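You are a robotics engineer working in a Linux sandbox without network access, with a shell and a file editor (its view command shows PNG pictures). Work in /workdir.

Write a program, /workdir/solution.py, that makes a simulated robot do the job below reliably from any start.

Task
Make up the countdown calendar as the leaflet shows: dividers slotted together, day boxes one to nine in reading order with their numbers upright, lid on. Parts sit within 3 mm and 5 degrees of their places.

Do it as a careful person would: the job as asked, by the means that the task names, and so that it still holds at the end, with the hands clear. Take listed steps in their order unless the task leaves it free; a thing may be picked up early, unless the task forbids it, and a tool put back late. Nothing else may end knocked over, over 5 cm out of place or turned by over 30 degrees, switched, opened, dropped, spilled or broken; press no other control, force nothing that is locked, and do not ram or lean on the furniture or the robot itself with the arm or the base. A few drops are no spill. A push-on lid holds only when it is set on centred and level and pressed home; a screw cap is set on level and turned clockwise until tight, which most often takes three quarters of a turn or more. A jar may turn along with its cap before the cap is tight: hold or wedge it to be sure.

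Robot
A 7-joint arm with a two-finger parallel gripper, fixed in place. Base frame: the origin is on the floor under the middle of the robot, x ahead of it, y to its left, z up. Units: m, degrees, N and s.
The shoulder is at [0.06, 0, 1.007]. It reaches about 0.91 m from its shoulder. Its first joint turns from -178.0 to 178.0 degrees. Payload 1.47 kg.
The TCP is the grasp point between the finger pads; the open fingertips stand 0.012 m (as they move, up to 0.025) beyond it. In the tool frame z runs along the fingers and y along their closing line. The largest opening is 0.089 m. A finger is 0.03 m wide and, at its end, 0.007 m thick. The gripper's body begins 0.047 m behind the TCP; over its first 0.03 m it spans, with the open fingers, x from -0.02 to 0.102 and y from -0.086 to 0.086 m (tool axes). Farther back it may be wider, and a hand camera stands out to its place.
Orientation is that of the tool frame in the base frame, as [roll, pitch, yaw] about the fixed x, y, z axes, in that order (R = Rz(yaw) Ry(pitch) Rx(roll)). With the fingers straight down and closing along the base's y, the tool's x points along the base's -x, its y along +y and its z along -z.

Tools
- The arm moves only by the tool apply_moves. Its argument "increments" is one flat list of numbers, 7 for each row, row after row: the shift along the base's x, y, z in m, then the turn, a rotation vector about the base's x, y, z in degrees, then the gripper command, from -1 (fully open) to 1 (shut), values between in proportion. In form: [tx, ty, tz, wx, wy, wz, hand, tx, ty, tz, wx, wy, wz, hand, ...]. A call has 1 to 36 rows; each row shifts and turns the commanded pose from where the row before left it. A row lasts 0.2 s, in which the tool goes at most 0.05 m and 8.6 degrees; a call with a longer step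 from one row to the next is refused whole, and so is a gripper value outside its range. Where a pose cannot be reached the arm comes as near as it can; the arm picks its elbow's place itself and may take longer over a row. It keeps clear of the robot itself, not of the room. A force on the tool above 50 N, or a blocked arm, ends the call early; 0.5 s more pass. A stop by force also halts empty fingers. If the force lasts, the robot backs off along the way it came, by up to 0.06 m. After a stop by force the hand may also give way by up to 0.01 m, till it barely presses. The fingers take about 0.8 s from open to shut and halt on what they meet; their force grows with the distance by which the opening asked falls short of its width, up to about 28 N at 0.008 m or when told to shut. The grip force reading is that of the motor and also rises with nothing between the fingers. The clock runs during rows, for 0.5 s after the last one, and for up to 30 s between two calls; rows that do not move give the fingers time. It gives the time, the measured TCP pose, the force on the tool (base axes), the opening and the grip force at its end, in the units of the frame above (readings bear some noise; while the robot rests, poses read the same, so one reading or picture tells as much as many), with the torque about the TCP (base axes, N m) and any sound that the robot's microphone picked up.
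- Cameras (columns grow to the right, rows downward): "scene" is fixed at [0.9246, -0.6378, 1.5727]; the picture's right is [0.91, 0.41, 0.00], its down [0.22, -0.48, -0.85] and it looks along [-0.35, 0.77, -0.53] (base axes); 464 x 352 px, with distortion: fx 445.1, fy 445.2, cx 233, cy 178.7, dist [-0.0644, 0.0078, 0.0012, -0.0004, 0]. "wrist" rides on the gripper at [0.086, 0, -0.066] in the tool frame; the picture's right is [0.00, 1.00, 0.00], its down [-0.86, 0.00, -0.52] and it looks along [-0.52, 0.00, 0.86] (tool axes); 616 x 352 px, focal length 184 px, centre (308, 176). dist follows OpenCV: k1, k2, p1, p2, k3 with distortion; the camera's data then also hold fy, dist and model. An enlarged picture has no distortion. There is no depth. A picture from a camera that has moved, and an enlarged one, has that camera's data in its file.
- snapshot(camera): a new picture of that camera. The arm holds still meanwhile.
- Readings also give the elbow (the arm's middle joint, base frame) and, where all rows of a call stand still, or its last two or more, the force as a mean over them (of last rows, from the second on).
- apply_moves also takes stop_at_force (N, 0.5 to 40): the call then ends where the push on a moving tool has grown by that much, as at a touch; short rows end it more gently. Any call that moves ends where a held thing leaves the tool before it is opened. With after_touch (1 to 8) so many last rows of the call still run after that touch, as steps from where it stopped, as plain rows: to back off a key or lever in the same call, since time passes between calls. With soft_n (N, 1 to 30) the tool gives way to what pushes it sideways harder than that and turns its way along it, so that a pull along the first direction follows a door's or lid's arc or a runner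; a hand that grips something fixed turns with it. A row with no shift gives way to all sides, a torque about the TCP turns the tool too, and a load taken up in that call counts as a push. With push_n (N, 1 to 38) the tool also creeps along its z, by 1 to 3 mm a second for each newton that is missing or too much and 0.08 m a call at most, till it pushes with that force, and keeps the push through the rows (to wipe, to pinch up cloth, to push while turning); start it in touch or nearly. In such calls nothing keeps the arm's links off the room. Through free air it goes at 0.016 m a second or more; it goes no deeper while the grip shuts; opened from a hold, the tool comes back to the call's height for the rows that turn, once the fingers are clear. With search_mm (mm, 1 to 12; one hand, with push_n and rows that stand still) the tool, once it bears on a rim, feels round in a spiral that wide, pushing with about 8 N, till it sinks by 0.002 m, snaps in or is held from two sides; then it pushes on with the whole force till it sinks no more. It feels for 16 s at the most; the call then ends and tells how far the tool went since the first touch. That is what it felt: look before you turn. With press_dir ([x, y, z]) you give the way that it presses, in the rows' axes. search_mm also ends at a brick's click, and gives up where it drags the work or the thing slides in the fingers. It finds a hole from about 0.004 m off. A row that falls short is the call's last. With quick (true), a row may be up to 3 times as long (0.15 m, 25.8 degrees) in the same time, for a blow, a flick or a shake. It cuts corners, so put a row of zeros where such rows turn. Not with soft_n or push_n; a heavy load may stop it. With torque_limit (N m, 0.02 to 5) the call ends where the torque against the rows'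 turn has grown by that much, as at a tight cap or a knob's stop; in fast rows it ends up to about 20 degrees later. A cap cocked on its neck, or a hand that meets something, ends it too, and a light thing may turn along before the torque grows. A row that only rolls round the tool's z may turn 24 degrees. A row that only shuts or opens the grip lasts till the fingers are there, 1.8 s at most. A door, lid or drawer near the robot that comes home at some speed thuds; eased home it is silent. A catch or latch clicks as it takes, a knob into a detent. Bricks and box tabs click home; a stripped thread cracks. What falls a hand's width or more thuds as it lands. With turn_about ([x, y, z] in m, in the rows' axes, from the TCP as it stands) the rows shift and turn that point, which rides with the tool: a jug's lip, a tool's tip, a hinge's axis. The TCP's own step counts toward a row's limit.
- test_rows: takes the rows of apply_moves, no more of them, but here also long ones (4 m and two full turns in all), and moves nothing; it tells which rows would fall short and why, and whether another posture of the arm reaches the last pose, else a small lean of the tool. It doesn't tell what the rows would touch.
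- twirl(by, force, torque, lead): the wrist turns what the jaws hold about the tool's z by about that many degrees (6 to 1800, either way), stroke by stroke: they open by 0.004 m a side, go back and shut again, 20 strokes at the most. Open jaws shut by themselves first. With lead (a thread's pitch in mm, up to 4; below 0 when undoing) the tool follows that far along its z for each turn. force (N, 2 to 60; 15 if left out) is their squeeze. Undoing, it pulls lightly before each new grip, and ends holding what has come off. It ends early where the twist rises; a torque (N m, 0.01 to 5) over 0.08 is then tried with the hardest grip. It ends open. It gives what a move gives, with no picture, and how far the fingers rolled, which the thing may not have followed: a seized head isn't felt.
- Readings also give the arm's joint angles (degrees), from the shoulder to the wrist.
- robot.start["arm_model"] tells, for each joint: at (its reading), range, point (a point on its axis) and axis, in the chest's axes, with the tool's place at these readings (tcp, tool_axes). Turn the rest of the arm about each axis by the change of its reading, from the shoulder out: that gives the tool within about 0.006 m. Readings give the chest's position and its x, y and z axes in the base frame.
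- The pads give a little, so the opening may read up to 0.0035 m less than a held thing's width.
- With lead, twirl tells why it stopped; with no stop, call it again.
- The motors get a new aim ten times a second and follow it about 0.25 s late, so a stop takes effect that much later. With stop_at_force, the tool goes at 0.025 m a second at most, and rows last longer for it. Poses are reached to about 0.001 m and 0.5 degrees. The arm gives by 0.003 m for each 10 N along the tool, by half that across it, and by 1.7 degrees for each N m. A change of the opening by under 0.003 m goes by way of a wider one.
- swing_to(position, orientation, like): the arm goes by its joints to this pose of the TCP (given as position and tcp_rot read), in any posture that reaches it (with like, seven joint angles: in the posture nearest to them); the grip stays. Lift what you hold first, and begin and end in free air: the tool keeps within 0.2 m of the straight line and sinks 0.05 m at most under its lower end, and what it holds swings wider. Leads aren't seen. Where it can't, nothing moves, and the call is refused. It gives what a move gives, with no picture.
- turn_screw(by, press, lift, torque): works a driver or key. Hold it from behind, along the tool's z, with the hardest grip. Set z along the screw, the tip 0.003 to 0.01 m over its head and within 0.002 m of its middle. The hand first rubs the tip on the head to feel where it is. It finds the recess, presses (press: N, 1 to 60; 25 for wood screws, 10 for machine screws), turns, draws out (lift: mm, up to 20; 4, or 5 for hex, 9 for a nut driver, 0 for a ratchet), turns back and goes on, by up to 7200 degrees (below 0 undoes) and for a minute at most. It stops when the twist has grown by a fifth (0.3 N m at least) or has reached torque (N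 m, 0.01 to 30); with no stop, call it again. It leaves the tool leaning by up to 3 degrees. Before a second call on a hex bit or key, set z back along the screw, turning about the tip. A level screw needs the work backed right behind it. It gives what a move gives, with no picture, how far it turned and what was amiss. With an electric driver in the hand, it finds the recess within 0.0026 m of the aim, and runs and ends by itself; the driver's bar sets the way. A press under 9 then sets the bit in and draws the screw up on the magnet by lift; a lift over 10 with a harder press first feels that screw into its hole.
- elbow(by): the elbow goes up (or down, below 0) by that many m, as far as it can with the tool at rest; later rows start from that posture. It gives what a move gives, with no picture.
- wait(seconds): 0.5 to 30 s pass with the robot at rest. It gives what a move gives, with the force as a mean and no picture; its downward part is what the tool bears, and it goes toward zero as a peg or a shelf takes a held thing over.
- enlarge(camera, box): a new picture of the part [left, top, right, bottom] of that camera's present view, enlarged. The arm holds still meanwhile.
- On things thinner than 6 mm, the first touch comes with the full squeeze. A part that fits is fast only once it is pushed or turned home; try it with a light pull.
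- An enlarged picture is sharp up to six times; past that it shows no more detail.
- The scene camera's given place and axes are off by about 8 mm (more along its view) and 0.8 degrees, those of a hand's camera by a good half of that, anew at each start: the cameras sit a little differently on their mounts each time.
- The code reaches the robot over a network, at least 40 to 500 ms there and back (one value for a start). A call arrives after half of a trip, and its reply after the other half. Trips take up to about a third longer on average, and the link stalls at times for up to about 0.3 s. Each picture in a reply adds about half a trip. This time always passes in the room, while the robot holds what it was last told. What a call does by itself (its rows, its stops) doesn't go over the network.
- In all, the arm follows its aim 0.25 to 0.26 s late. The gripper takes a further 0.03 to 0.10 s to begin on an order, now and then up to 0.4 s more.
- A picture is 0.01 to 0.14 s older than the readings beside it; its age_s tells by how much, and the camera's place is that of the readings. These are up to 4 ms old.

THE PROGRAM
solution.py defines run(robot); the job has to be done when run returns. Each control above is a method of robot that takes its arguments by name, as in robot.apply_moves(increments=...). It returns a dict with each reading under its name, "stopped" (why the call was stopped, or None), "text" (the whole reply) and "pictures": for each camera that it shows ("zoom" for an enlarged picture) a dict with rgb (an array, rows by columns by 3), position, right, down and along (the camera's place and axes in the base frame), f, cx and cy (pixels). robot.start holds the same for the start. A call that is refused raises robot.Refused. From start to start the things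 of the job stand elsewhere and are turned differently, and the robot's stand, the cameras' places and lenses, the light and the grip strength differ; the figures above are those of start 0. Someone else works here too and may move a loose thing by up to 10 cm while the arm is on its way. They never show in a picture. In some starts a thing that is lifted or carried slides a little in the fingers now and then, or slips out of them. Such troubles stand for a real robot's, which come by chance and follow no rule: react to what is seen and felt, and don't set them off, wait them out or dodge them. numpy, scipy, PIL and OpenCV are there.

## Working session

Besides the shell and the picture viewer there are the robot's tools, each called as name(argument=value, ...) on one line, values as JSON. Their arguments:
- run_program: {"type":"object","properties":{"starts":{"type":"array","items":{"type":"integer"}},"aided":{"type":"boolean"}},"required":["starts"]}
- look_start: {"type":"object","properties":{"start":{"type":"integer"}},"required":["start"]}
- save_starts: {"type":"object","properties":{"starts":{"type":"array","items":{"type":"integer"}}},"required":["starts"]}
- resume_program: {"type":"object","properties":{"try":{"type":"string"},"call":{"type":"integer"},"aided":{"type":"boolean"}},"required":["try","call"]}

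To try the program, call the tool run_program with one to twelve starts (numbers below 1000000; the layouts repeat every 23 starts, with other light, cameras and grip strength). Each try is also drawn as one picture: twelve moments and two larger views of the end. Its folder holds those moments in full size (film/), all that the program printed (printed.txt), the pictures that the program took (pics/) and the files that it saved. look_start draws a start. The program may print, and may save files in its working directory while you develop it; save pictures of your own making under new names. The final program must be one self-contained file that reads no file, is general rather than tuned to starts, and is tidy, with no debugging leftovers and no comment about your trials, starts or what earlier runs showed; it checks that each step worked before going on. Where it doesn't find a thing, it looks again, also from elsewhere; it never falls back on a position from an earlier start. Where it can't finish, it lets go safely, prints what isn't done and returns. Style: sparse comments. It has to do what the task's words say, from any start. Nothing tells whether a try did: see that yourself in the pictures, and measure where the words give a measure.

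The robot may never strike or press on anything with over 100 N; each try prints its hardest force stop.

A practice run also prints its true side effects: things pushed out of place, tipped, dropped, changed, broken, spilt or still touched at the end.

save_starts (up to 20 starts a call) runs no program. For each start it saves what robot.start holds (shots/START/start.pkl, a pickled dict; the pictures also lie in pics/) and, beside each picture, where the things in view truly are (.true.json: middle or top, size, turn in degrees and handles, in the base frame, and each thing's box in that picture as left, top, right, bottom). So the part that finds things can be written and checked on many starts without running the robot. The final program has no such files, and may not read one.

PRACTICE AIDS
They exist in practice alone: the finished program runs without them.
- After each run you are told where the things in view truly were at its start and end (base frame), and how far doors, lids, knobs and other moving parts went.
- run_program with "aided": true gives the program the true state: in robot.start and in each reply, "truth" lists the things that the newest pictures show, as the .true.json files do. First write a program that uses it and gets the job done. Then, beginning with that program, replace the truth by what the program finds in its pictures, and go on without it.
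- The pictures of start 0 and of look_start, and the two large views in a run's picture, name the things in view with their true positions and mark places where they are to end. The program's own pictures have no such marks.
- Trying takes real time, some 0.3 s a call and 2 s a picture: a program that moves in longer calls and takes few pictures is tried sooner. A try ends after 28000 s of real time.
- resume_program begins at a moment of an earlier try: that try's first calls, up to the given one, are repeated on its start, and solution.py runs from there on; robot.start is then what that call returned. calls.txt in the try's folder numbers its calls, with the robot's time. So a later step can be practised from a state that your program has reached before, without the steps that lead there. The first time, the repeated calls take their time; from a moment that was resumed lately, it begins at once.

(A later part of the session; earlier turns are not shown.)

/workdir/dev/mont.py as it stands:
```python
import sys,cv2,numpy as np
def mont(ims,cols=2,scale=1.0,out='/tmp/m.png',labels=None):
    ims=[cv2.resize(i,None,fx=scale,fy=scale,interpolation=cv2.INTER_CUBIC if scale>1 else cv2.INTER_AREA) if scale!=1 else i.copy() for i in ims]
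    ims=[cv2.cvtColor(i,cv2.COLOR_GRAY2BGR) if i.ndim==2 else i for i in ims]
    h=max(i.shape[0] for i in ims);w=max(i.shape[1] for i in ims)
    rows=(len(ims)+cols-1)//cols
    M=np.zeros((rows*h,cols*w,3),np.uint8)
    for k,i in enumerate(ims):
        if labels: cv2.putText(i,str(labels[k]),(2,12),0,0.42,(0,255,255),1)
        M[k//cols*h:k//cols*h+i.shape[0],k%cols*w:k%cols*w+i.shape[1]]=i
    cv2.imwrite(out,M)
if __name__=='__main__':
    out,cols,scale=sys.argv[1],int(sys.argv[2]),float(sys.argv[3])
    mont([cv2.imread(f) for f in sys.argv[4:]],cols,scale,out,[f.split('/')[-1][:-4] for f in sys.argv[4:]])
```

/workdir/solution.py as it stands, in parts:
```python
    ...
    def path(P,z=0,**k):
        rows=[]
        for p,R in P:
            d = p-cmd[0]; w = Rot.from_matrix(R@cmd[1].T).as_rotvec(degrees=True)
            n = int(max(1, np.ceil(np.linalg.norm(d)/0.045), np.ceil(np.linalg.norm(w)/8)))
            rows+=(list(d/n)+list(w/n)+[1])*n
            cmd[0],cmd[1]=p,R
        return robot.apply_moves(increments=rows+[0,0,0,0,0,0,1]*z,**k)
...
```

View /tmp/m.png

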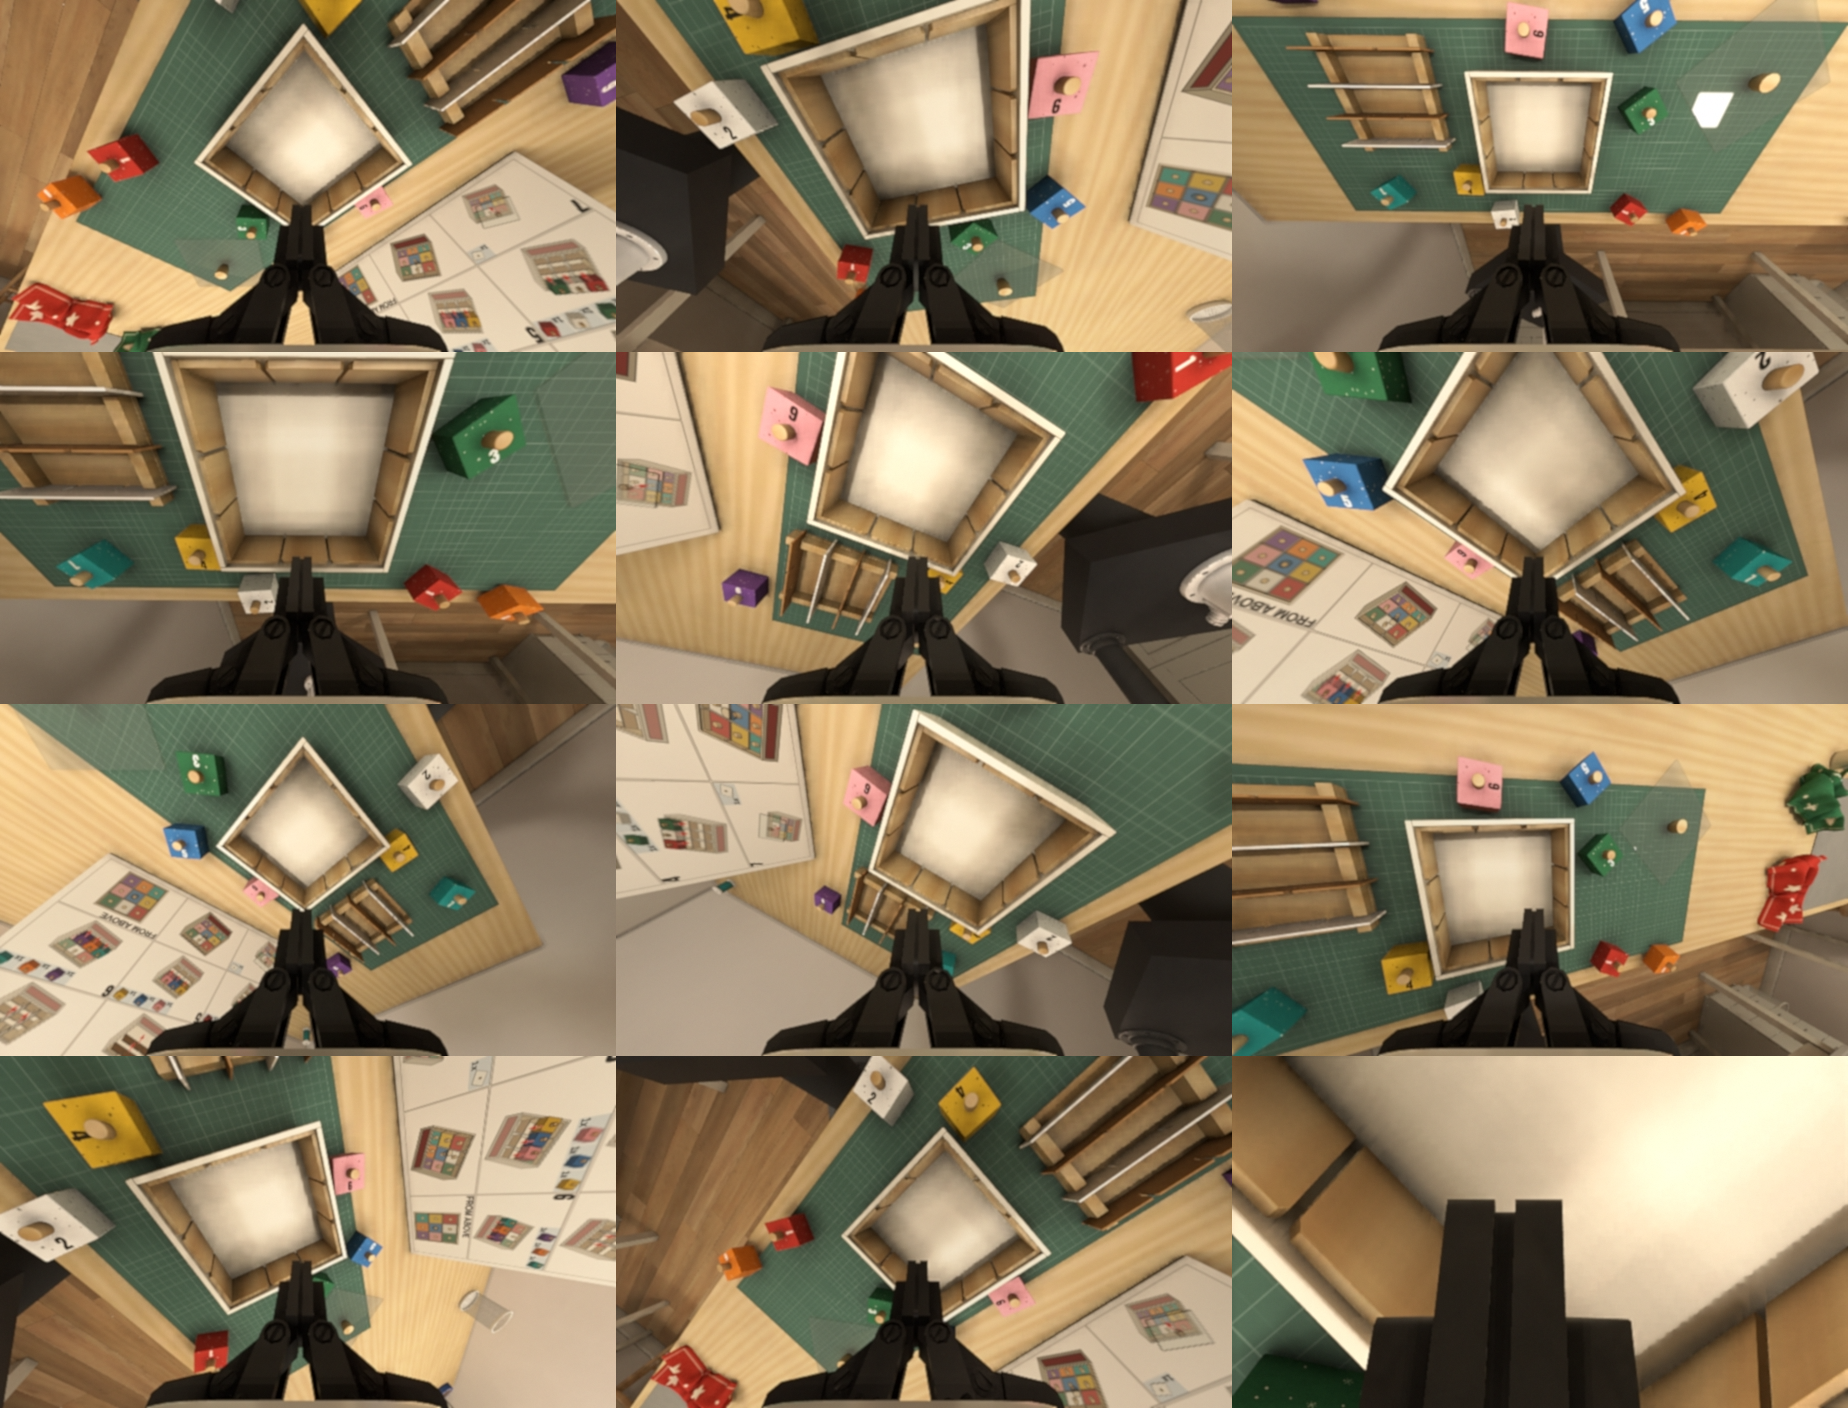

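```bash
cd /workdir; mkdir -p src; cat > src/00_core.py <<'EOF'
"""Countdown calendar: slot the dividers into the case, fill it with the day boxes, put the lid on."""
import cv2
import numpy as np
from scipy.spatial.transform import Rotation

UP = np.array([0.0, 0.0, 1.0])
DOWN = np.diag([-1.0, 1.0, -1.0])


class Trouble(Exception):
    pass


def unit(v):
    v = np.asarray(v, float)
    return v / np.maximum(np.linalg.norm(v, axis=-1, keepdims=True), 1e-12)


def turn(rotvec):
    return Rotation.from_rotvec(rotvec, degrees=True).as_matrix()


def rotvec(R):
    return Rotation.from_matrix(R).as_rotvec(degrees=True)


def rz(angle):
    return turn([0, 0, angle])


def wrap(angle, period=360.0):
    return (angle + period / 2) % period - period / 2


def heading(v):
    return np.degrees(np.arctan2(v[1], v[0]))


def flat(v):
    return np.array([v[0], v[1], 0.0])


def lean_of(axis):
    """The rotation vector that takes the vertical to this axis."""
    side = np.cross(UP, axis)
    return unit(side) * np.degrees(np.arctan2(np.linalg.norm(side), axis[2]))


class Pose:
    def __init__(self, p=(0, 0, 0), R=np.eye(3)):
        self.p, self.R = np.array(p, float), np.array(R, float)

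    def __call__(self, points):
        return np.asarray(points, float) @ self.R.T + self.p

    def __matmul__(self, other):
        return Pose(self(other.p), self.R @ other.R)

    def inv(self):
        return Pose(-self.R.T @ self.p, self.R.T)

    def moved(self, shift=(0, 0, 0), spin=(0, 0, 0)):
        return Pose(self.p + shift, turn(spin) @ self.R)

    def raised(self, height):
        return Pose(self.p + height * UP, self.R)

    @property
    def tilt(self):
        return np.degrees(np.arccos(np.clip(self.R[2, 2], -1, 1)))

    @property
    def yaw(self):
        return heading((turn(-lean_of(self.R[:, 2])) @ self.R)[:, 0])


def hand_pose(p, yaw, lean=(0, 0, 0)):
    """Fingers down, the camera looking along yaw, then the whole hand leant over."""
    return Pose(p, turn(lean) @ rz(yaw) @ DOWN)


def hand_angles(pose):
    lean = lean_of(-pose.R[:, 2])
    return heading((turn(-lean) @ pose.R @ DOWN)[:, 0]), lean


class View:
    """A picture and the pose of the camera that took it."""

    def __init__(self, picture, tool=None):
        self.rgb = np.asarray(picture["rgb"]).astype(np.float32)
        self.size = np.array(self.rgb.shape[1::-1])
        self.f = np.array([picture["f"], picture.get("fy", picture["f"])])
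        self.centre = np.array([picture["cx"], picture["cy"]]) - 0.5
        self.dist = picture.get("dist")
        axes = np.column_stack([picture[k] for k in ("right", "down", "along")])
        self.told = Pose(picture["position"], Rotation.from_matrix(axes).as_matrix())
        self.cam, self.tool = self.told, tool

    def project(self, points):
        q = (np.asarray(points, float) - self.cam.p) @ self.cam.R
        xy = q[..., :2] / np.maximum(q[..., 2:], 1e-4)
        if self.dist is not None:
            r2 = np.minimum((xy ** 2).sum(-1, keepdims=True), 1.5)
            xy = xy * (1 + self.dist[0] * r2 + self.dist[1] * r2 ** 2)
        return xy * self.f + self.centre

    def inside(self, uv, margin=2):
        return ((uv >= margin) & (uv <= self.size - 1 - margin)).all(-1)

    def sample(self, uv, image=None):
        image = self.rgb if image is None else image
        maps = np.clip(uv, -9, 9999).astype(np.float32).reshape(-1, 2)
        n = len(maps)
        maps = np.vstack([maps, np.zeros((-n % 512 + 512, 2), np.float32)]).reshape(-1, 512, 2)
        out = cv2.remap(image, maps, None, cv2.INTER_LINEAR, borderMode=cv2.BORDER_REPLICATE)
        return out.reshape(-1, *image.shape[2:])[:n].reshape(*uv.shape[:-1], *image.shape[2:])

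    def pixel_size(self, point):
        return float((point - self.cam.p) @ self.cam.R[:, 2] / self.f[0])

    def on_plane(self, uv, z):
        uv = np.asarray(uv, float)
        rays = np.concatenate([(uv - self.centre) / self.f, np.ones((*uv.shape[:-1], 1))], -1) @ self.cam.R.T
        return self.cam.p + rays * ((z - self.cam.p[2]) / rays[..., 2:])
EOF
cat > src/10_arm.py <<'EOF'


FULL_OPENING = 0.089
SHUT = 1.0


def grip_for(opening):
    return float(np.clip(1 - 2 * opening / FULL_OPENING, -1, 1))


class Arm:
    """Keeps the commanded pose and turns pose goals into rows."""
    WRIST_BACK, WRIST_SIDE, STRETCH, ROLL_LIMIT = 0.247, 0.076, 0.640, 158.0

    def __init__(self, robot):
        self.robot = robot
        model = robot.start["arm_model"]
        self.shoulder = np.array(robot.start["chest position"]) + model["point"][1]
        self.take(robot.start)
        self.aim = self.pose
        self.grip = grip_for(self.opening)
        self.offset = np.zeros(3)
        told = View(robot.start["pictures"]["wrist"]).told
        self.told_mount = self.pose.inv() @ told
        self.mount = self.told_mount
        self.wide = robot.start["pictures"]["wrist"]

    def take(self, reading):
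        self.reading = reading
        self.pose = Pose(reading["position"], Rotation.from_euler("xyz", reading["tcp_rot"], degrees=True).as_matrix())
        self.opening = reading["opening"]
        self.stopped = reading["stopped"]
        return reading

    def wrist(self, pose):
        return pose.p - self.WRIST_BACK * pose.R[:, 2]

    def stretch(self, pose):
        """Distance from the shoulder to the wrist joint."""
        d = self.wrist(pose) - self.shoulder
        along = d @ pose.R[:, 2]
        return np.hypot(along, np.sqrt(max(d @ d - along ** 2, 0)) - self.WRIST_SIDE)

    def roll(self, pose):
        """The last joint's angle in this pose, roughly."""
        d = pose.R.T @ (self.wrist(pose) - self.shoulder)
        return -heading(d)

    def reaches(self, pose):
        return self.stretch(pose) <= self.STRETCH and abs(self.roll(pose)) <= self.ROLL_LIMIT

    def between(self, a, b, speed, spin):
        """Poses from a to b, turning the way that the last joint allows."""
        (yaw_a, lean_a), (yaw_b, lean_b) = hand_angles(a), hand_angles(b)
        swing = wrap(heading(self.wrist(b) - self.shoulder) - heading(self.wrist(a) - self.shoulder))
        rough = swing - (self.roll(b) - self.roll(a))
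        change = rough + wrap(yaw_b - yaw_a - rough)
        n = int(np.ceil(max(np.linalg.norm(b.p - a.p) / speed,
                            np.hypot(change, np.linalg.norm(lean_b - lean_a)) / spin, 1e-3)))
        return [hand_pose(a.p + t * (b.p - a.p), yaw_a + t * change, lean_a + t * (lean_b - lean_a))
                for t in np.arange(1, n + 1) / n]

    def move(self, *goals, speed=0.045, spin=8.0, grip=None, rest=0, **options):
        """Goes through the goals; returns False if the move was stopped on its way."""
        if grip is not None:
            self.grip = grip
        poses = [self.aim]
        for goal in goals:
            poses += self.between(poses[-1], goal, speed, spin)
        poses += [poses[-1]] * rest
        rows = [[*(b.p - a.p), *rotvec(b.R @ a.R.T), self.grip] for a, b in zip(poses, poses[1:])]
        for i in range(0, len(rows), 36):
            self.take(self.robot.apply_moves(increments=[float(x) for row in rows[i:i + 36] for x in row], **options))
            self.aim = poses[min(i + 36, len(rows))]
            if self.stopped:
                self.aim = self.pose
                return False
        return True

    def set_grip(self, grip):
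        self.move(grip=grip, rest=1)

    def view(self, picture):
        view = View(picture)
        view.tool = Pose(self.pose.p, view.told.R @ self.told_mount.R.T)
        view.cam = view.tool @ self.mount
        view.opening = self.opening
        return view

    def look(self, points=None, margin=6):
        """A picture of the hand camera, enlarged round the points if there are any."""
        if points is not None:
            frame = View(self.wide)
            frame.cam = self.pose @ self.mount
            uv = frame.project(points)
            low, high = np.clip(uv.min(0) - margin, 0, frame.size), np.clip(uv.max(0) + margin, 0, frame.size)
            scale = max(((high - low) / frame.size).max(), 1 / 6)
            if scale < 0.85:
                half = frame.size * scale / 2
                middle = np.clip((low + high) / 2, half, frame.size - half)
                box = [int(round(x)) for x in (*(middle - half), *(middle + half))]
                return self.view(self.robot.enlarge(camera="wrist", box=box)["pictures"]["zoom"])
        return self.view(self.robot.snapshot(camera="wrist")["pictures"]["wrist"])
EOF
cat > dev/collect1.py <<'EOF'

import pickle
def pack(v):
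    return dict(rgb=v.rgb.astype(np.uint8),f=v.f[0],cx=v.centre[0]+.5,cy=v.centre[1]+.5,position=v.told.p,right=v.told.R[:,0],down=v.told.R[:,1],along=v.told.R[:,2],tool=(v.tool.p,v.tool.R),opening=v.opening)
def run(robot):
    arm=Arm(robot); data=[]; out=open('log.txt','w')
    T=robot.start['truth']
    case=[t for t in T if t['name']=='calendar case'][0]
    c=np.array(case['centre']); c[2]=0.81
    az=heading(c-arm.shoulder)
    rim=Pose(c,rz(case['yaw']))([[x,y,0] for x in (-.09,.09) for y in (-.09,.09)])
    for roll,h,tilt,off in [(-150,0.10,0,0),(-150,0.2,0,0),(-90,0.09,0,0.03),(-90,0.13,25,0.0),(-30,0.09,0,0.03),(0,0.18,0,0.05),(30,0.09,0,0.03),(90,0.09,0,0.03),(90,0.13,25,0.0),(150,0.09,0,0.03),(150,0.15,20,0.03),(-90,0.06,0,0.03)]:
        yaw=az-180-roll
        g=hand_pose(c+h*UP+off*rz(yaw)[:,0],yaw,rz(yaw)[:,1]*tilt)
        ok=arm.move(g,grip=1,rest=1)
        print(roll,round(arm.roll(g)),round(arm.stretch(g),3),arm.reading['joint angles'],arm.stopped,np.round((arm.pose.p-g.p)*1000,1),file=out)
        data.append(pack(arm.look(rim)))
    data.append(pack(arm.look(arm.pose([[0.015,0,0.025],[0.015,0,0]]))))
    pickle.dump(dict(views=data,truth=T,mount=(arm.told_mount.p,arm.told_mount.R)),open('data.pkl','wb'))
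EOF
cat src/00_core.py src/10_arm.py dev/collect1.py > solution.py
```

```text
(no output)
```

run_program(starts=[0,2,4], aided=true)

```text
start 0: the program ran to its end; ended at 34 s after 25 calls; force stops 0; side effects: none; picture: runs/009_start0/film.png
truly, at the start (base frame, m): calendar case middle [0.428, 0.456, 0.779], turned -45.0 degrees; divider middle [0.293, 0.626, 0.771], turned -45.0 degrees; divider middle [0.35, 0.682, 0.771], turned -45.0 degrees; divider middle [0.265, 0.598, 0.771], turned -45.0 degrees; divider middle [0.322, 0.654, 0.771], turned -45.0 degrees; day box middle [0.463, 0.156, 0.769], turned 33.0 degrees; day box middle [0.067, 0.663, 0.768], turned 44.0 degrees; day box middle [0.518, 0.561, 0.77], turned 169.0 degrees; day box middle [0.149, 0.586, 0.77], turned 54.0 degrees; day box middle [0.587, 0.12, 0.77], turned 59.0 degrees; day box middle [0.35, 0.267, 0.769], turned -87.0 degrees; day box middle [0.158, 0.687, 0.77], turned 135.0 degrees; day box middle [0.581, 0.428, 0.77], turned 120.0 degrees; day box middle [0.233, 0.763, 0.77], turned 132.0 degrees; calendar lid middle [0.742, 0.294, 0.76], turned 80.0 degrees; project board middle [0.414, 0.442, 0.744], turned -45.0 degrees
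truly, at the end (base frame, m): calendar case middle [0.428, 0.456, 0.779], turned -45.0 degrees; divider middle [0.293, 0.626, 0.771], turned -45.0 degrees; divider middle [0.265, 0.598, 0.771], turned -45.0 degrees; day box middle [0.463, 0.156, 0.769], turned 33.0 degrees; day box middle [0.067, 0.663, 0.768], turned 44.0 degrees; day box middle [0.518, 0.561, 0.77], turned 169.0 degrees; day box middle [0.149, 0.586, 0.77], turned 54.0 degrees; day box middle [0.587, 0.12, 0.77], turned 59.0 degrees; day box middle [0.35, 0.267, 0.769], turned -87.0 degrees; day box middle [0.158, 0.687, 0.77], turned 135.0 degrees; day box middle [0.581, 0.428, 0.77], turned 120.0 degrees; day box middle [0.233, 0.763, 0.77], turned 132.0 degrees; calendar lid middle [0.742, 0.294, 0.76], turned 80.0 degrees; project board middle [0.414, 0.442, 0.744], turned -45.0 degrees; card stand middle [0.308, 0.64, 0.758], turned -45.0 degrees; leaflet middle [0.644, 0.699, 0.873], turned -36.0 degrees

start 2: the program ran to its end; ended at 28 s after 25 calls; force stops 0; side effects: none; picture: runs/009_start2/film.png
truly, at the start (base frame, m): calendar case middle [0.392, 0.421, 0.779], turned -45.0 degrees; divider middle [0.258, 0.59, 0.771], turned -45.0 degrees; divider middle [0.315, 0.647, 0.771], turned -45.0 degrees; divider middle [0.23, 0.562, 0.771], turned -45.0 degrees; divider middle [0.286, 0.619, 0.771], turned -45.0 degrees; day box middle [0.409, 0.185, 0.77], turned -164.0 degrees; day box middle [0.226, 0.346, 0.77], turned 51.0 degrees; day box middle [0.523, 0.338, 0.77], turned -5.0 degrees; day box middle [0.246, 0.444, 0.77], turned -48.0 degrees; day box middle [0.575, 0.429, 0.77], turned 174.0 degrees; day box middle [0.469, 0.518,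 0.77], turned 37.0 degrees; day box middle [0.119, 0.529, 0.77], turned 161.0 degrees; day box middle [0.474, 0.067, 0.768], turned -60.0 degrees; day box middle [0.307, 0.755, 0.762], turned 47.0 degrees; calendar lid middle [0.659, 0.256, 0.76], turned 0.0 degrees; project board middle [0.378, 0.407, 0.744], turned -45.0 degrees
truly, at the end (base frame, m): calendar case middle [0.392, 0.421, 0.779], turned -45.0 degrees; divider middle [0.258, 0.59, 0.771], turned -45.0 degrees; divider middle [0.315, 0.647, 0.771], turned -45.0 degrees; divider middle [0.23, 0.562, 0.771], turned -45.0 degrees; divider middle [0.286, 0.619, 0.771], turned -45.0 degrees; day box middle [0.409, 0.185, 0.77], turned -164.0 degrees; day box middle [0.226, 0.346, 0.77], turned 51.0 degrees; day box middle [0.523, 0.338, 0.77], turned -5.0 degrees; day box middle [0.246, 0.444, 0.77], turned -48.0 degrees; day box middle [0.575, 0.429, 0.77], turned 174.0 degrees; day box middle [0.469, 0.518, 0.77], turned 37.0 degrees; day box middle [0.119, 0.529, 0.77], turned 161.0 degrees; day box middle [0.474, 0.067, 0.768], turned -60.0 degrees; calendar lid middle [0.659, 0.256, 0.76], turned 0.0 degrees; project board middle [0.378, 0.407, 0.744], turned -45.0 degrees; card stand middle [0.272, 0.605, 0.758], turned -45.0 degrees

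start 4: the program ran to its end; ended at 47 s after 26 calls; force stops 0; side effects: none; picture: runs/009_start4/film.png
truly, at the start (base frame, m): calendar case middle [0.525, 0.07, 0.779], turned -90.0 degrees; divider middle [0.55, 0.285, 0.771], turned -90.0 degrees; divider middle [0.63, 0.285, 0.771], turned -90.0 degrees; divider middle [0.51, 0.285, 0.771], turned -90.0 degrees; divider middle [0.59, 0.285, 0.771], turned -90.0 degrees; day box middle [0.332, -0.241, 0.768], turned 52.0 degrees; day box middle [0.339, 0.439, 0.77], turned -37.0 degrees; day box middle [0.679, -0.002, 0.768], turned -159.0 degrees; day box middle [0.387, -0.099, 0.77], turned 65.0 degrees; day box middle [0.328, 0.038, 0.768], turned 14.0 degrees; day box middle [0.648, -0.127, 0.77], turned 70.0 degrees; day box middle [0.372, 0.279, 0.77], turned -12.0 degrees; day box middle [0.426, -0.274, 0.77], turned -8.0 degrees; day box middle [0.449, 0.445, 0.77], turned 91.0 degrees; calendar lid middle [0.568, -0.271, 0.76], turned -26.0 degrees; project board middle [0.505, 0.07, 0.744], turned -90.0 degrees
truly, at the end (base frame, m): calendar case middle [0.525, 0.07, 0.779], turned -90.0 degrees; divider middle [0.55, 0.285, 0.771], turned -90.0 degrees; divider middle [0.63, 0.285, 0.771], turned -90.0 degrees; divider middle [0.51, 0.285, 0.771], turned -90.0 degrees; divider middle [0.59, 0.285, 0.771], turned -90.0 degrees; day box middle [0.332, -0.241, 0.768], turned 52.0 degrees; day box middle [0.339, 0.439, 0.77], turned -37.0 degrees; day box middle [0.679, -0.002, 0.768], turned -159.0 degrees; day box middle [0.387, -0.099, 0.77], turned 65.0 degrees; day box middle [0.328, 0.038, 0.768], turned 14.0 degrees; day box middle [0.648, -0.127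, 0.77], turned 70.0 degrees; day box middle [0.372, 0.279, 0.77], turned -12.0 degrees; day box middle [0.426, -0.274, 0.77], turned -8.0 degrees; day box middle [0.449, 0.445, 0.77], turned 91.0 degrees; calendar lid middle [0.568, -0.271, 0.76], turned -26.0 degrees; project board middle [0.505, 0.07, 0.744], turned -90.0 degrees
```

```bash
cd /workdir; ls -d runs/* | tail -3; R=$(ls -d runs/* | tail -1); cut -c1-1200 $R/log.txt
```

```text
runs/009_start0
runs/009_start2
runs/009_start4
-150 -150 0.422 [-8.8, 4.1, 17.6, 122.2, -1.4, 54.0, -149.0] None [-0.1 -0.1  0. ]
-150 -150 0.467 [-8.7, -1.4, 17.2, 111.4, 0.6, 70.0, -150.2] None [-0.9  1.2 -0.4]
-90 -94 0.419 [-9.1, 5.0, 14.6, 123.0, -1.7, 52.4, -91.8] None [-0.9  2.7 -0.8]
-90 -93 0.437 [-14.8, 5.0, 13.1, 117.6, 26.2, 64.8, -113.2] None [ 0.   0.7 -0.5]
-30 -32 0.394 [-8.3, -0.3, 15.1, 128.9, -0.1, 51.3, -31.6] None [-0.9  0.4  0.8]
0 0 0.414 [-14.8, -11.2, 21.8, 124.3, 4.6, 66.1, -3.6] None [-0.4 -0.1 -0.7]
30 32 0.394 [-15.0, 0.1, 25.6, 128.6, -0.2, 51.5, 32.3] None [-0.3  0.5 -0.5]
90 94 0.419 [-11.3, 5.3, 24.1, 122.8, -2.7, 52.7, 96.0] None [-1.   0.6 -0.2]
90 93 0.437 [-4.9, 5.4, 25.0, 117.3, -29.4, 66.4, 115.7] None [-0.5 -0.7 -0. ]
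150 152 0.443 [-8.2, 9.8, 19.4, 117.1, -4.3, 53.8, 155.1] None [-0.4  0.4  0.2]
150 151 0.542 [-3.8, 21.7, 22.4, 89.9, -15.0, 89.1, 162.8] None [-1.3  1.6  0.2]
-90 -94 0.41 [-45.3, 11.7, 51.5, 124.8, -12.4, 48.4, -84.5] None [ 0.  -0.8 -0. ]
```

```bash
cd /workdir; cat > src/20_edges.py <<'EOF'


def line(a, b, step):
    """Points along a segment, each with its direction."""
    a, b = np.array(a, float), np.array(b, float)
    n = max(int(np.linalg.norm(b - a) / step), 1)
    return np.hstack([a + (np.arange(n)[:, None] + 0.5) / n * (b - a), np.tile(unit(b - a), (n, 1))])


def square(half, z, step, gap=0.0):
    """Edge points of a square, anticlockwise from above."""
    side = line([-half + gap, -half, z], [half - gap, -half, z], step)
    return np.vstack([np.hstack([side[:, :3] @ rz(a).T, side[:, 3:] @ rz(a).T]) for a in (0, 90, 180, 270)])


def placed(pose, edges):
    return np.hstack([pose(edges[:, :3]), edges[:, 3:] @ pose.R.T])


def across(view, edges):
    """Pixels of edge points, and unit normals that point to the left of each edge as the camera sees it."""
    uv = view.project(edges[:, :3])
    along = unit(view.project(edges[:, :3] + 1e-4 * edges[:, 3:]) - uv)
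    return uv, np.stack([along[:, 1], -along[:, 0]], -1)


def profiles(view, uv, normal, reach, image=None, spread=1.5):
    """The picture along each normal in half-pixel steps, averaged a little along the edge."""
    steps = np.arange(-np.ceil(reach * 2), np.ceil(reach * 2) + 1) / 2
    along = np.stack([-normal[:, 1], normal[:, 0]], -1)
    grid = uv[:, None] + steps[None, :, None] * normal[:, None]
    return steps, sum(view.sample(grid + s * spread * along[:, None], image) for s in (-1, -0.5, 0, 0.5, 1)) / 5


def slope(profile):
    """Change per pixel along the profiles, smoothed."""
    kernel = np.array([-1, -3, -4, 0, 4, 3, 1], np.float32) / 13
    padded = np.concatenate([profile[:, :1]] * 3 + [profile] + [profile[:, -1:]] * 3, 1)
    return sum(k * padded[:, i:i + profile.shape[1]] for i, k in enumerate(kernel) if k)


def peaks(steps, strength, reach):
    """Offset and height of the best local maximum in each row, nearer ones preferred."""
    middle = strength[:, 1:-1]
    top = (middle >= strength[:, :-2]) & (middle >= strength[:, 2:]) & (np.abs(steps[1:-1]) <= reach)
    i = np.argmax(np.where(top, middle * np.exp(-0.7 * (steps[1:-1] / reach) ** 2), -1e9), 1) + 1
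    rows = np.arange(len(strength))
    a, b, c = (strength[rows, i + k] for k in (-1, 0, 1))
    return steps[i] + 0.25 * (a - c) / np.minimum(a - 2 * b + c, -1e-6), np.where(top.any(1), b, 0)


def solve(residuals, n, scale, prior=None, rounds=6):
    """Robust Gauss-Newton from zero. residuals(x) gives errors and weights; prior gives each unknown's spread."""
    x = np.zeros(n)
    stiffness = np.zeros(n) + 1e-9 if prior is None else 1 / np.asarray(prior, float) ** 2
    r0, weight = residuals(x)
    J = np.column_stack([(residuals(x + 0.01 * e)[0] - r0) / 0.01 for e in np.eye(n)])
    for k in range(rounds):
        r = r0 + J @ x
        w = weight / (1 + (r / (scale * max(3 - k, 1))) ** 2) ** 2
        x = -np.linalg.solve((J.T * w) @ J + np.diag(stiffness), (J.T * w) @ r0)
    return x, r0 + J @ x


def hidden_by_hand(view, points):
    """Which of these points the fingers or the gripper's body may hide."""
    q = view.tool.inv()(points)
    eye = view.tool.inv()(view.cam.p)
    half = view.opening / 2
    tip = fingertip(view.opening)
    hidden = np.zeros(len(q), bool)
    blocks = [((-0.017, half - 0.001, tip - 0.034), (0.017, half + 0.0085, tip + 0.001)),
              ((-0.017, half - 0.001, tip - 0.060), (0.017, half + 0.016, tip - 0.018)),
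              ((-0.019, 0.0, -0.08), (0.019, half + 0.030, tip - 0.040)),
              ((-0.025, 0.0, -0.15), (0.025, 0.090, -0.040))]
    for low, high in blocks:
        for side in (1, -1):
            d = (q - eye) * [1, side, 1]
            d = np.where(np.abs(d) < 1e-9, 1e-9, d)
            t = np.stack([(np.array(corner) - eye * [1, side, 1]) / d for corner in (low, high)])
            enter, leave = t.min(0).max(1), t.max(0).min(1)
            hidden |= (enter < leave) & (enter < 1) & (leave > 0)
    return hidden


def fingertip(opening):
    """How far the fingertips stand beyond the TCP."""
    return 0.0255 - 0.0135 * (opening / FULL_OPENING) ** 2.2
EOF
cat > dev/lib.py <<'EOF'
import glob,pickle,sys,json,os
sys.path.insert(0,'/workdir/dev')
from mont import mont
for _f in sorted(glob.glob('/workdir/src/*.py')): exec(compile(open(_f).read(),_f,'exec'))
np.set_printoptions(precision=2,suppress=True,linewidth=200)
def unpack(d,mount=None):
    v=View(d); 
    if d.get('tool') is not None:
        v.tool=Pose(*d['tool']); v.opening=d['opening']
        if mount is not None: v.cam=v.tool@mount
        elif 'cam' in d: v.cam=Pose(*d['cam'])
    return v
def bgr(v): return np.ascontiguousarray(np.clip(v.rgb if hasattr(v,'rgb') else v,0,255).astype(np.uint8)[...,::-1])
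def draw(im,uv,col=(0,0,255),s=1):
    for p in np.reshape(uv,(-1,2)):
        if np.all(np.abs(p)<5000): cv2.circle(im,(int(round((p[0]+.5)*s-.5)),int(round((p[1]+.5)*s-.5))),0 if s==1 else 1,col,-1)
    return im
EOF
cat > dev/ba.py <<'EOF'
from lib import *
for run in sys.argv[1:]:
  D=pickle.load(open(run+'/data.pkl','rb'))
  for mode in ('tcp','told'):
    V=[unpack(d) for d in D['views'][:12]]
    M0=Pose(*D['mount'])
    if mode=='told':
        for v in V: v.tool=v.told@M0.inv()
    t=[t for t in D['truth'] if t['name']=='calendar case'][0]
    C=Pose([*t['centre'][:2],0.81],rz(t['yaw'])); M=M0; ho,hi=0.083,0.0785
    for reach in (0.016,0.012,0.008,0.004,0.002,0.0015,0.001,0.001):
        obs=[]
        for v in V:
            v.cam=v.tool@M
            for k,(h,sg) in enumerate(((ho,1),(hi,-1))):
                if k and reach>0.002: continue
                E=square(1,0,0.05,0.08); P=placed(C,E*[h,h,1,1,1,1])
                uv,n=across(v,P); r=max(reach/v.pixel_size(C.p),1.5)
                st,pr=profiles(v,uv,n,r+2)
                off,hh=peaks(st,sg*slope(pr[...,2]),r)
                ok=v.inside(uv,4)&~hidden_by_hand(v,P[:,:3])&(hh>3)
                obs.append((v,k,E[ok,:3],(uv+off[:,None]*n)[ok],n[ok]))
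        def app(x): return M@Pose(x[:3]*1e-3,turn(x[3:6])),C.moved(x[6:9]*1e-3,[0,0,x[9]]),ho+x[10]*1e-3,hi+x[11]*1e-3
        def res(x):
            m,c,a,b=app(x); R=[]
            for v,k,E,q,n in obs:
                v.cam=v.tool@m
                R.append(((v.project(c(E*(a,b)[k]))-q)*n).sum(1)*v.pixel_size(C.p)*1e3)
            R=np.concatenate(R); return R,np.ones(len(R))
        x,r=solve(res,12,reach*400,[10]*3+[2]*3+[10]*3+[3]+([1e-3]*2 if reach>.002 else [1,1]))
        M,C,ho,hi=app(x)
    print(run,mode,'mount',M.p*1e3,rotvec(M0.R.T@M.R),'case',C.p*1e3,round(C.yaw,2),'half',round(ho*1e3,2),round(hi*1e3,2),'med',np.median(abs(r)).round(3),np.percentile(abs(r),90).round(3))
    if mode=='tcp': pickle.dump((M.p,M.R,C.p,C.R),open(run+'/cal.pkl','wb'))
    # per view case pose
    out=[]
    for v in V:
        v.cam=v.tool@M
        def res1(x):
            c=C.moved(x[:3]*1e-3,[0,0,x[3]])
            R=np.concatenate([((v.project(c(E*(ho,hi)[k]))-q)*n).sum(1)*v.pixel_size(C.p)*1e3 for vv,k,E,q,n in obs if vv is v]); return R,np.ones(len(R))
        out.append(solve(res1,4,0.3)[0])
    print(np.array(out).T)
EOF
python3 dev/ba.py runs/009_start*
```

```text
runs/009_start0 tcp mount [ 87.87   3.3  -76.81] [-0.13 -0.39 -0.06] case [428.1  455.99 809.86] -45.07 half 83.1 78.07 med 0.097 0.293
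[[ 0.05  0.04 -0.02 -0.13  0.21  0.08 -0.07  0.03 -0.1  -0.   -0.01 -0.18]
 [-0.12 -0.01 -0.03  0.13 -0.27  0.1  -0.07 -0.03  0.06  0.16 -0.03  0.12]
 [-0.43  0.33 -0.   -0.05  0.17  0.01 -0.24  0.29 -0.01  0.19 -0.16 -0.1 ]
 [ 0.01  0.02 -0.02  0.   -0.03 -0.02 -0.02  0.    0.   -0.   -0.02 -0.04]]
runs/009_start0 told mount [ 89.02   3.28 -76.12] [-0.14 -0.41 -0.15] case [426.84 456.05 809.87] -45.0 half 82.87 77.85 med 0.088 0.282
[[ 0.05  0.01  0.03  0.11 -0.24  0.16 -0.01 -0.    0.03 -0.23 -0.   -0.06]
 [-0.07 -0.12 -0.03 -0.    0.08 -0.1   0.04  0.06 -0.08  0.18 -0.01  0.11]
 [ 0.05  0.3   0.06 -0.   -0.25 -0.03 -0.23 -0.03 -0.2   0.1   0.12  0.06]
 [ 0.    0.02 -0.02  0.02 -0.03 -0.02 -0.03 -0.01  0.02 -0.   -0.01 -0.04]]
runs/009_start2 tcp mount [ 88.65   2.94 -66.  ] [ 0.4   0.29 -0.23] case [392.64 420.77 809.34] -45.0 half 83.3 78.13 med 0.109 0.271
[[-0.15  0.18  0.05 -0.04  0.18  0.11 -0.16  0.01 -0.08  0.1  -0.09 -0.09]
 [ 0.04 -0.19  0.06  0.02 -0.02 -0.06  0.03  0.13 -0.    0.02 -0.01 -0.01]
 [-0.18 -0.29  0.11 -0.01  0.02  0.03 -0.11 -0.1  -0.34  0.18  0.28  0.05]
 [ 0.    0.03 -0.01 -0.01 -0.02  0.04  0.01  0.   -0.02 -0.   -0.03 -0.02]]
runs/009_start2 told mount [ 89.91   2.97 -66.69] [ 0.4   0.33 -0.34] case [391.43 420.92 810.29] -44.9 half 83.04 77.87 med 0.105 0.306
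[[ 0.01  0.02  0.1   0.01 -0.2   0.17  0.13 -0.19 -0.03  0.07 -0.02 -0.24]
 [ 0.05 -0.09  0.01 -0.11 -0.09  0.06  0.16 -0.02 -0.1   0.06 -0.01  0.08]
 [ 0.24  0.16 -0.06  0.16  0.28 -0.17 -0.11 -0.01 -0.03 -0.07  0.04 -0.32]
 [ 0.01  0.04 -0.    0.   -0.01  0.05  0.02  0.01 -0.01  0.01 -0.02 -0.02]]
runs/009_start4 tcp mount [ 91.4    0.02 -69.26] [-0.25  0.4   0.22] case [524.93  69.96 809.54] -90.15 half 82.99 78.13 med 0.09 0.292
[[-0.03 -0.14  0.03  0.09 -0.48  0.02 -0.03  0.04  0.06  0.19 -0.26 -0.05]
 [-0.   -0.    0.15 -0.18 -0.12  0.03 -0.06  0.01  0.05  0.07 -0.14  0.11]
 [ 0.1   0.23  0.2  -0.09 -0.05 -0.06 -0.18 -0.01 -0.14  0.02 -0.25 -0.22]
 [-0.01  0.02  0.01 -0.07 -0.02  0.02  0.01  0.01 -0.03  0.02 -0.05  0.02]]
runs/009_start4 told mount [ 92.89   0.47 -69.65] [-0.25  0.26  0.14] case [523.62  69.67 810.24] -90.14 half 82.93 78.05 med 0.08 0.219
[[-0.08 -0.08 -0.08  0.15  0.24  0.05 -0.08 -0.13  0.02  0.04  0.02 -0.04]
 [-0.11 -0.03  0.06 -0.05 -0.02 -0.07  0.16  0.03 -0.08  0.12 -0.02  0.  ]
 [-0.    0.09  0.12  0.04  0.08 -0.03 -0.04 -0.23 -0.    0.03 -0.1   0.04]
 [-0.    0.02 -0.01 -0.02 -0.03 -0.01 -0.01 -0.02  0.01  0.   -0.01 -0.01]]
```

```bash
cd /workdir; cat > dev/geo.py <<'EOF'
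from lib import *
D=pickle.load(open('runs/009_start0/data.pkl','rb'));M0=Pose(*D['mount'])
Mt=Pose([.08902,.00328,-.07612],M0.R@turn([-0.14,-0.41,-0.15]))
C=Pose([.42684,.45605,.81],rz(-45))
def load(n):
    j=json.load(open(f'runs/006_start0/pics/{n}.json'));j['rgb']=cv2.imread(f'runs/006_start0/pics/{n}.png')[...,::-1]
    v=View(j);v.cam=v.told@M0.inv()@Mt;return v
def ortho(v,F,o,a,b,ra,rb,s=10,tick=5):
    A,B=np.meshgrid(np.arange(ra[0],ra[1],1/s),np.arange(rb[1],rb[0],-1/s))
    P=F((np.array(o)+A[...,None]*np.array(a)+B[...,None]*np.array(b))*1e-3)
    im=bgr(v.sample(v.project(P)))
    for t in range(int(np.ceil(ra[0])),int(ra[1])):
        x=int((t-ra[0])*s);cv2.line(im,(x,0),(x,10 if t%tick==0 else 4),(0,0,255),1)
        if t%tick==0: cv2.putText(im,str(t),(x-8,22),0,.35,(0,0,255))
    for t in range(int(np.ceil(rb[0])),int(rb[1])):
        y=int((rb[1]-t)*s);cv2.line(im,(0,y),(10 if t%tick==0 else 4,y),(255,0,0),1)
        if t%tick==0: cv2.putText(im,str(t),(12,y+4),0,.35,(255,0,0))
    return im
if __name__=='__main__':
    X,Y,Z=np.eye(3)
    v=load('007_zoom');v2=load('013_zoom');v3=load('019_zoom');v4=load('024_zoom');v5=load('031_zoom')
    print(C.inv()(v.cam.p),C.inv()(v2.cam.p))
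    Dv=Pose([.2930-.0012,.6260,.788],rz(-45));Bx=Pose([.149-.0012,.586,.778],rz(54));L=Pose([.742-.0012,.294,.773],rz(80))
    mont([ortho(v,C,[0,75,0],X,Z,(5,60),(-64,0),8),ortho(v2,C,[0,0,-7],Y,X,(5,45),(65,90),14),ortho(v3,Dv,[0,-1,0],X,Z,(-35,35),(-40,5),9),ortho(v4,Bx,[0,0,0],X,Y,(-28,28),(-28,28),9),ortho(v4,Bx,[0,0,15],X,Y,(-28,28),(-28,28),9),ortho(v5,L,[0,0,0],X,Y,(-20,20),(-20,20),12)],3,1)
EOF
python3 dev/geo.py
```

```text
[-0.02 -0.05  0.13] [0.07 0.03 0.13]
```

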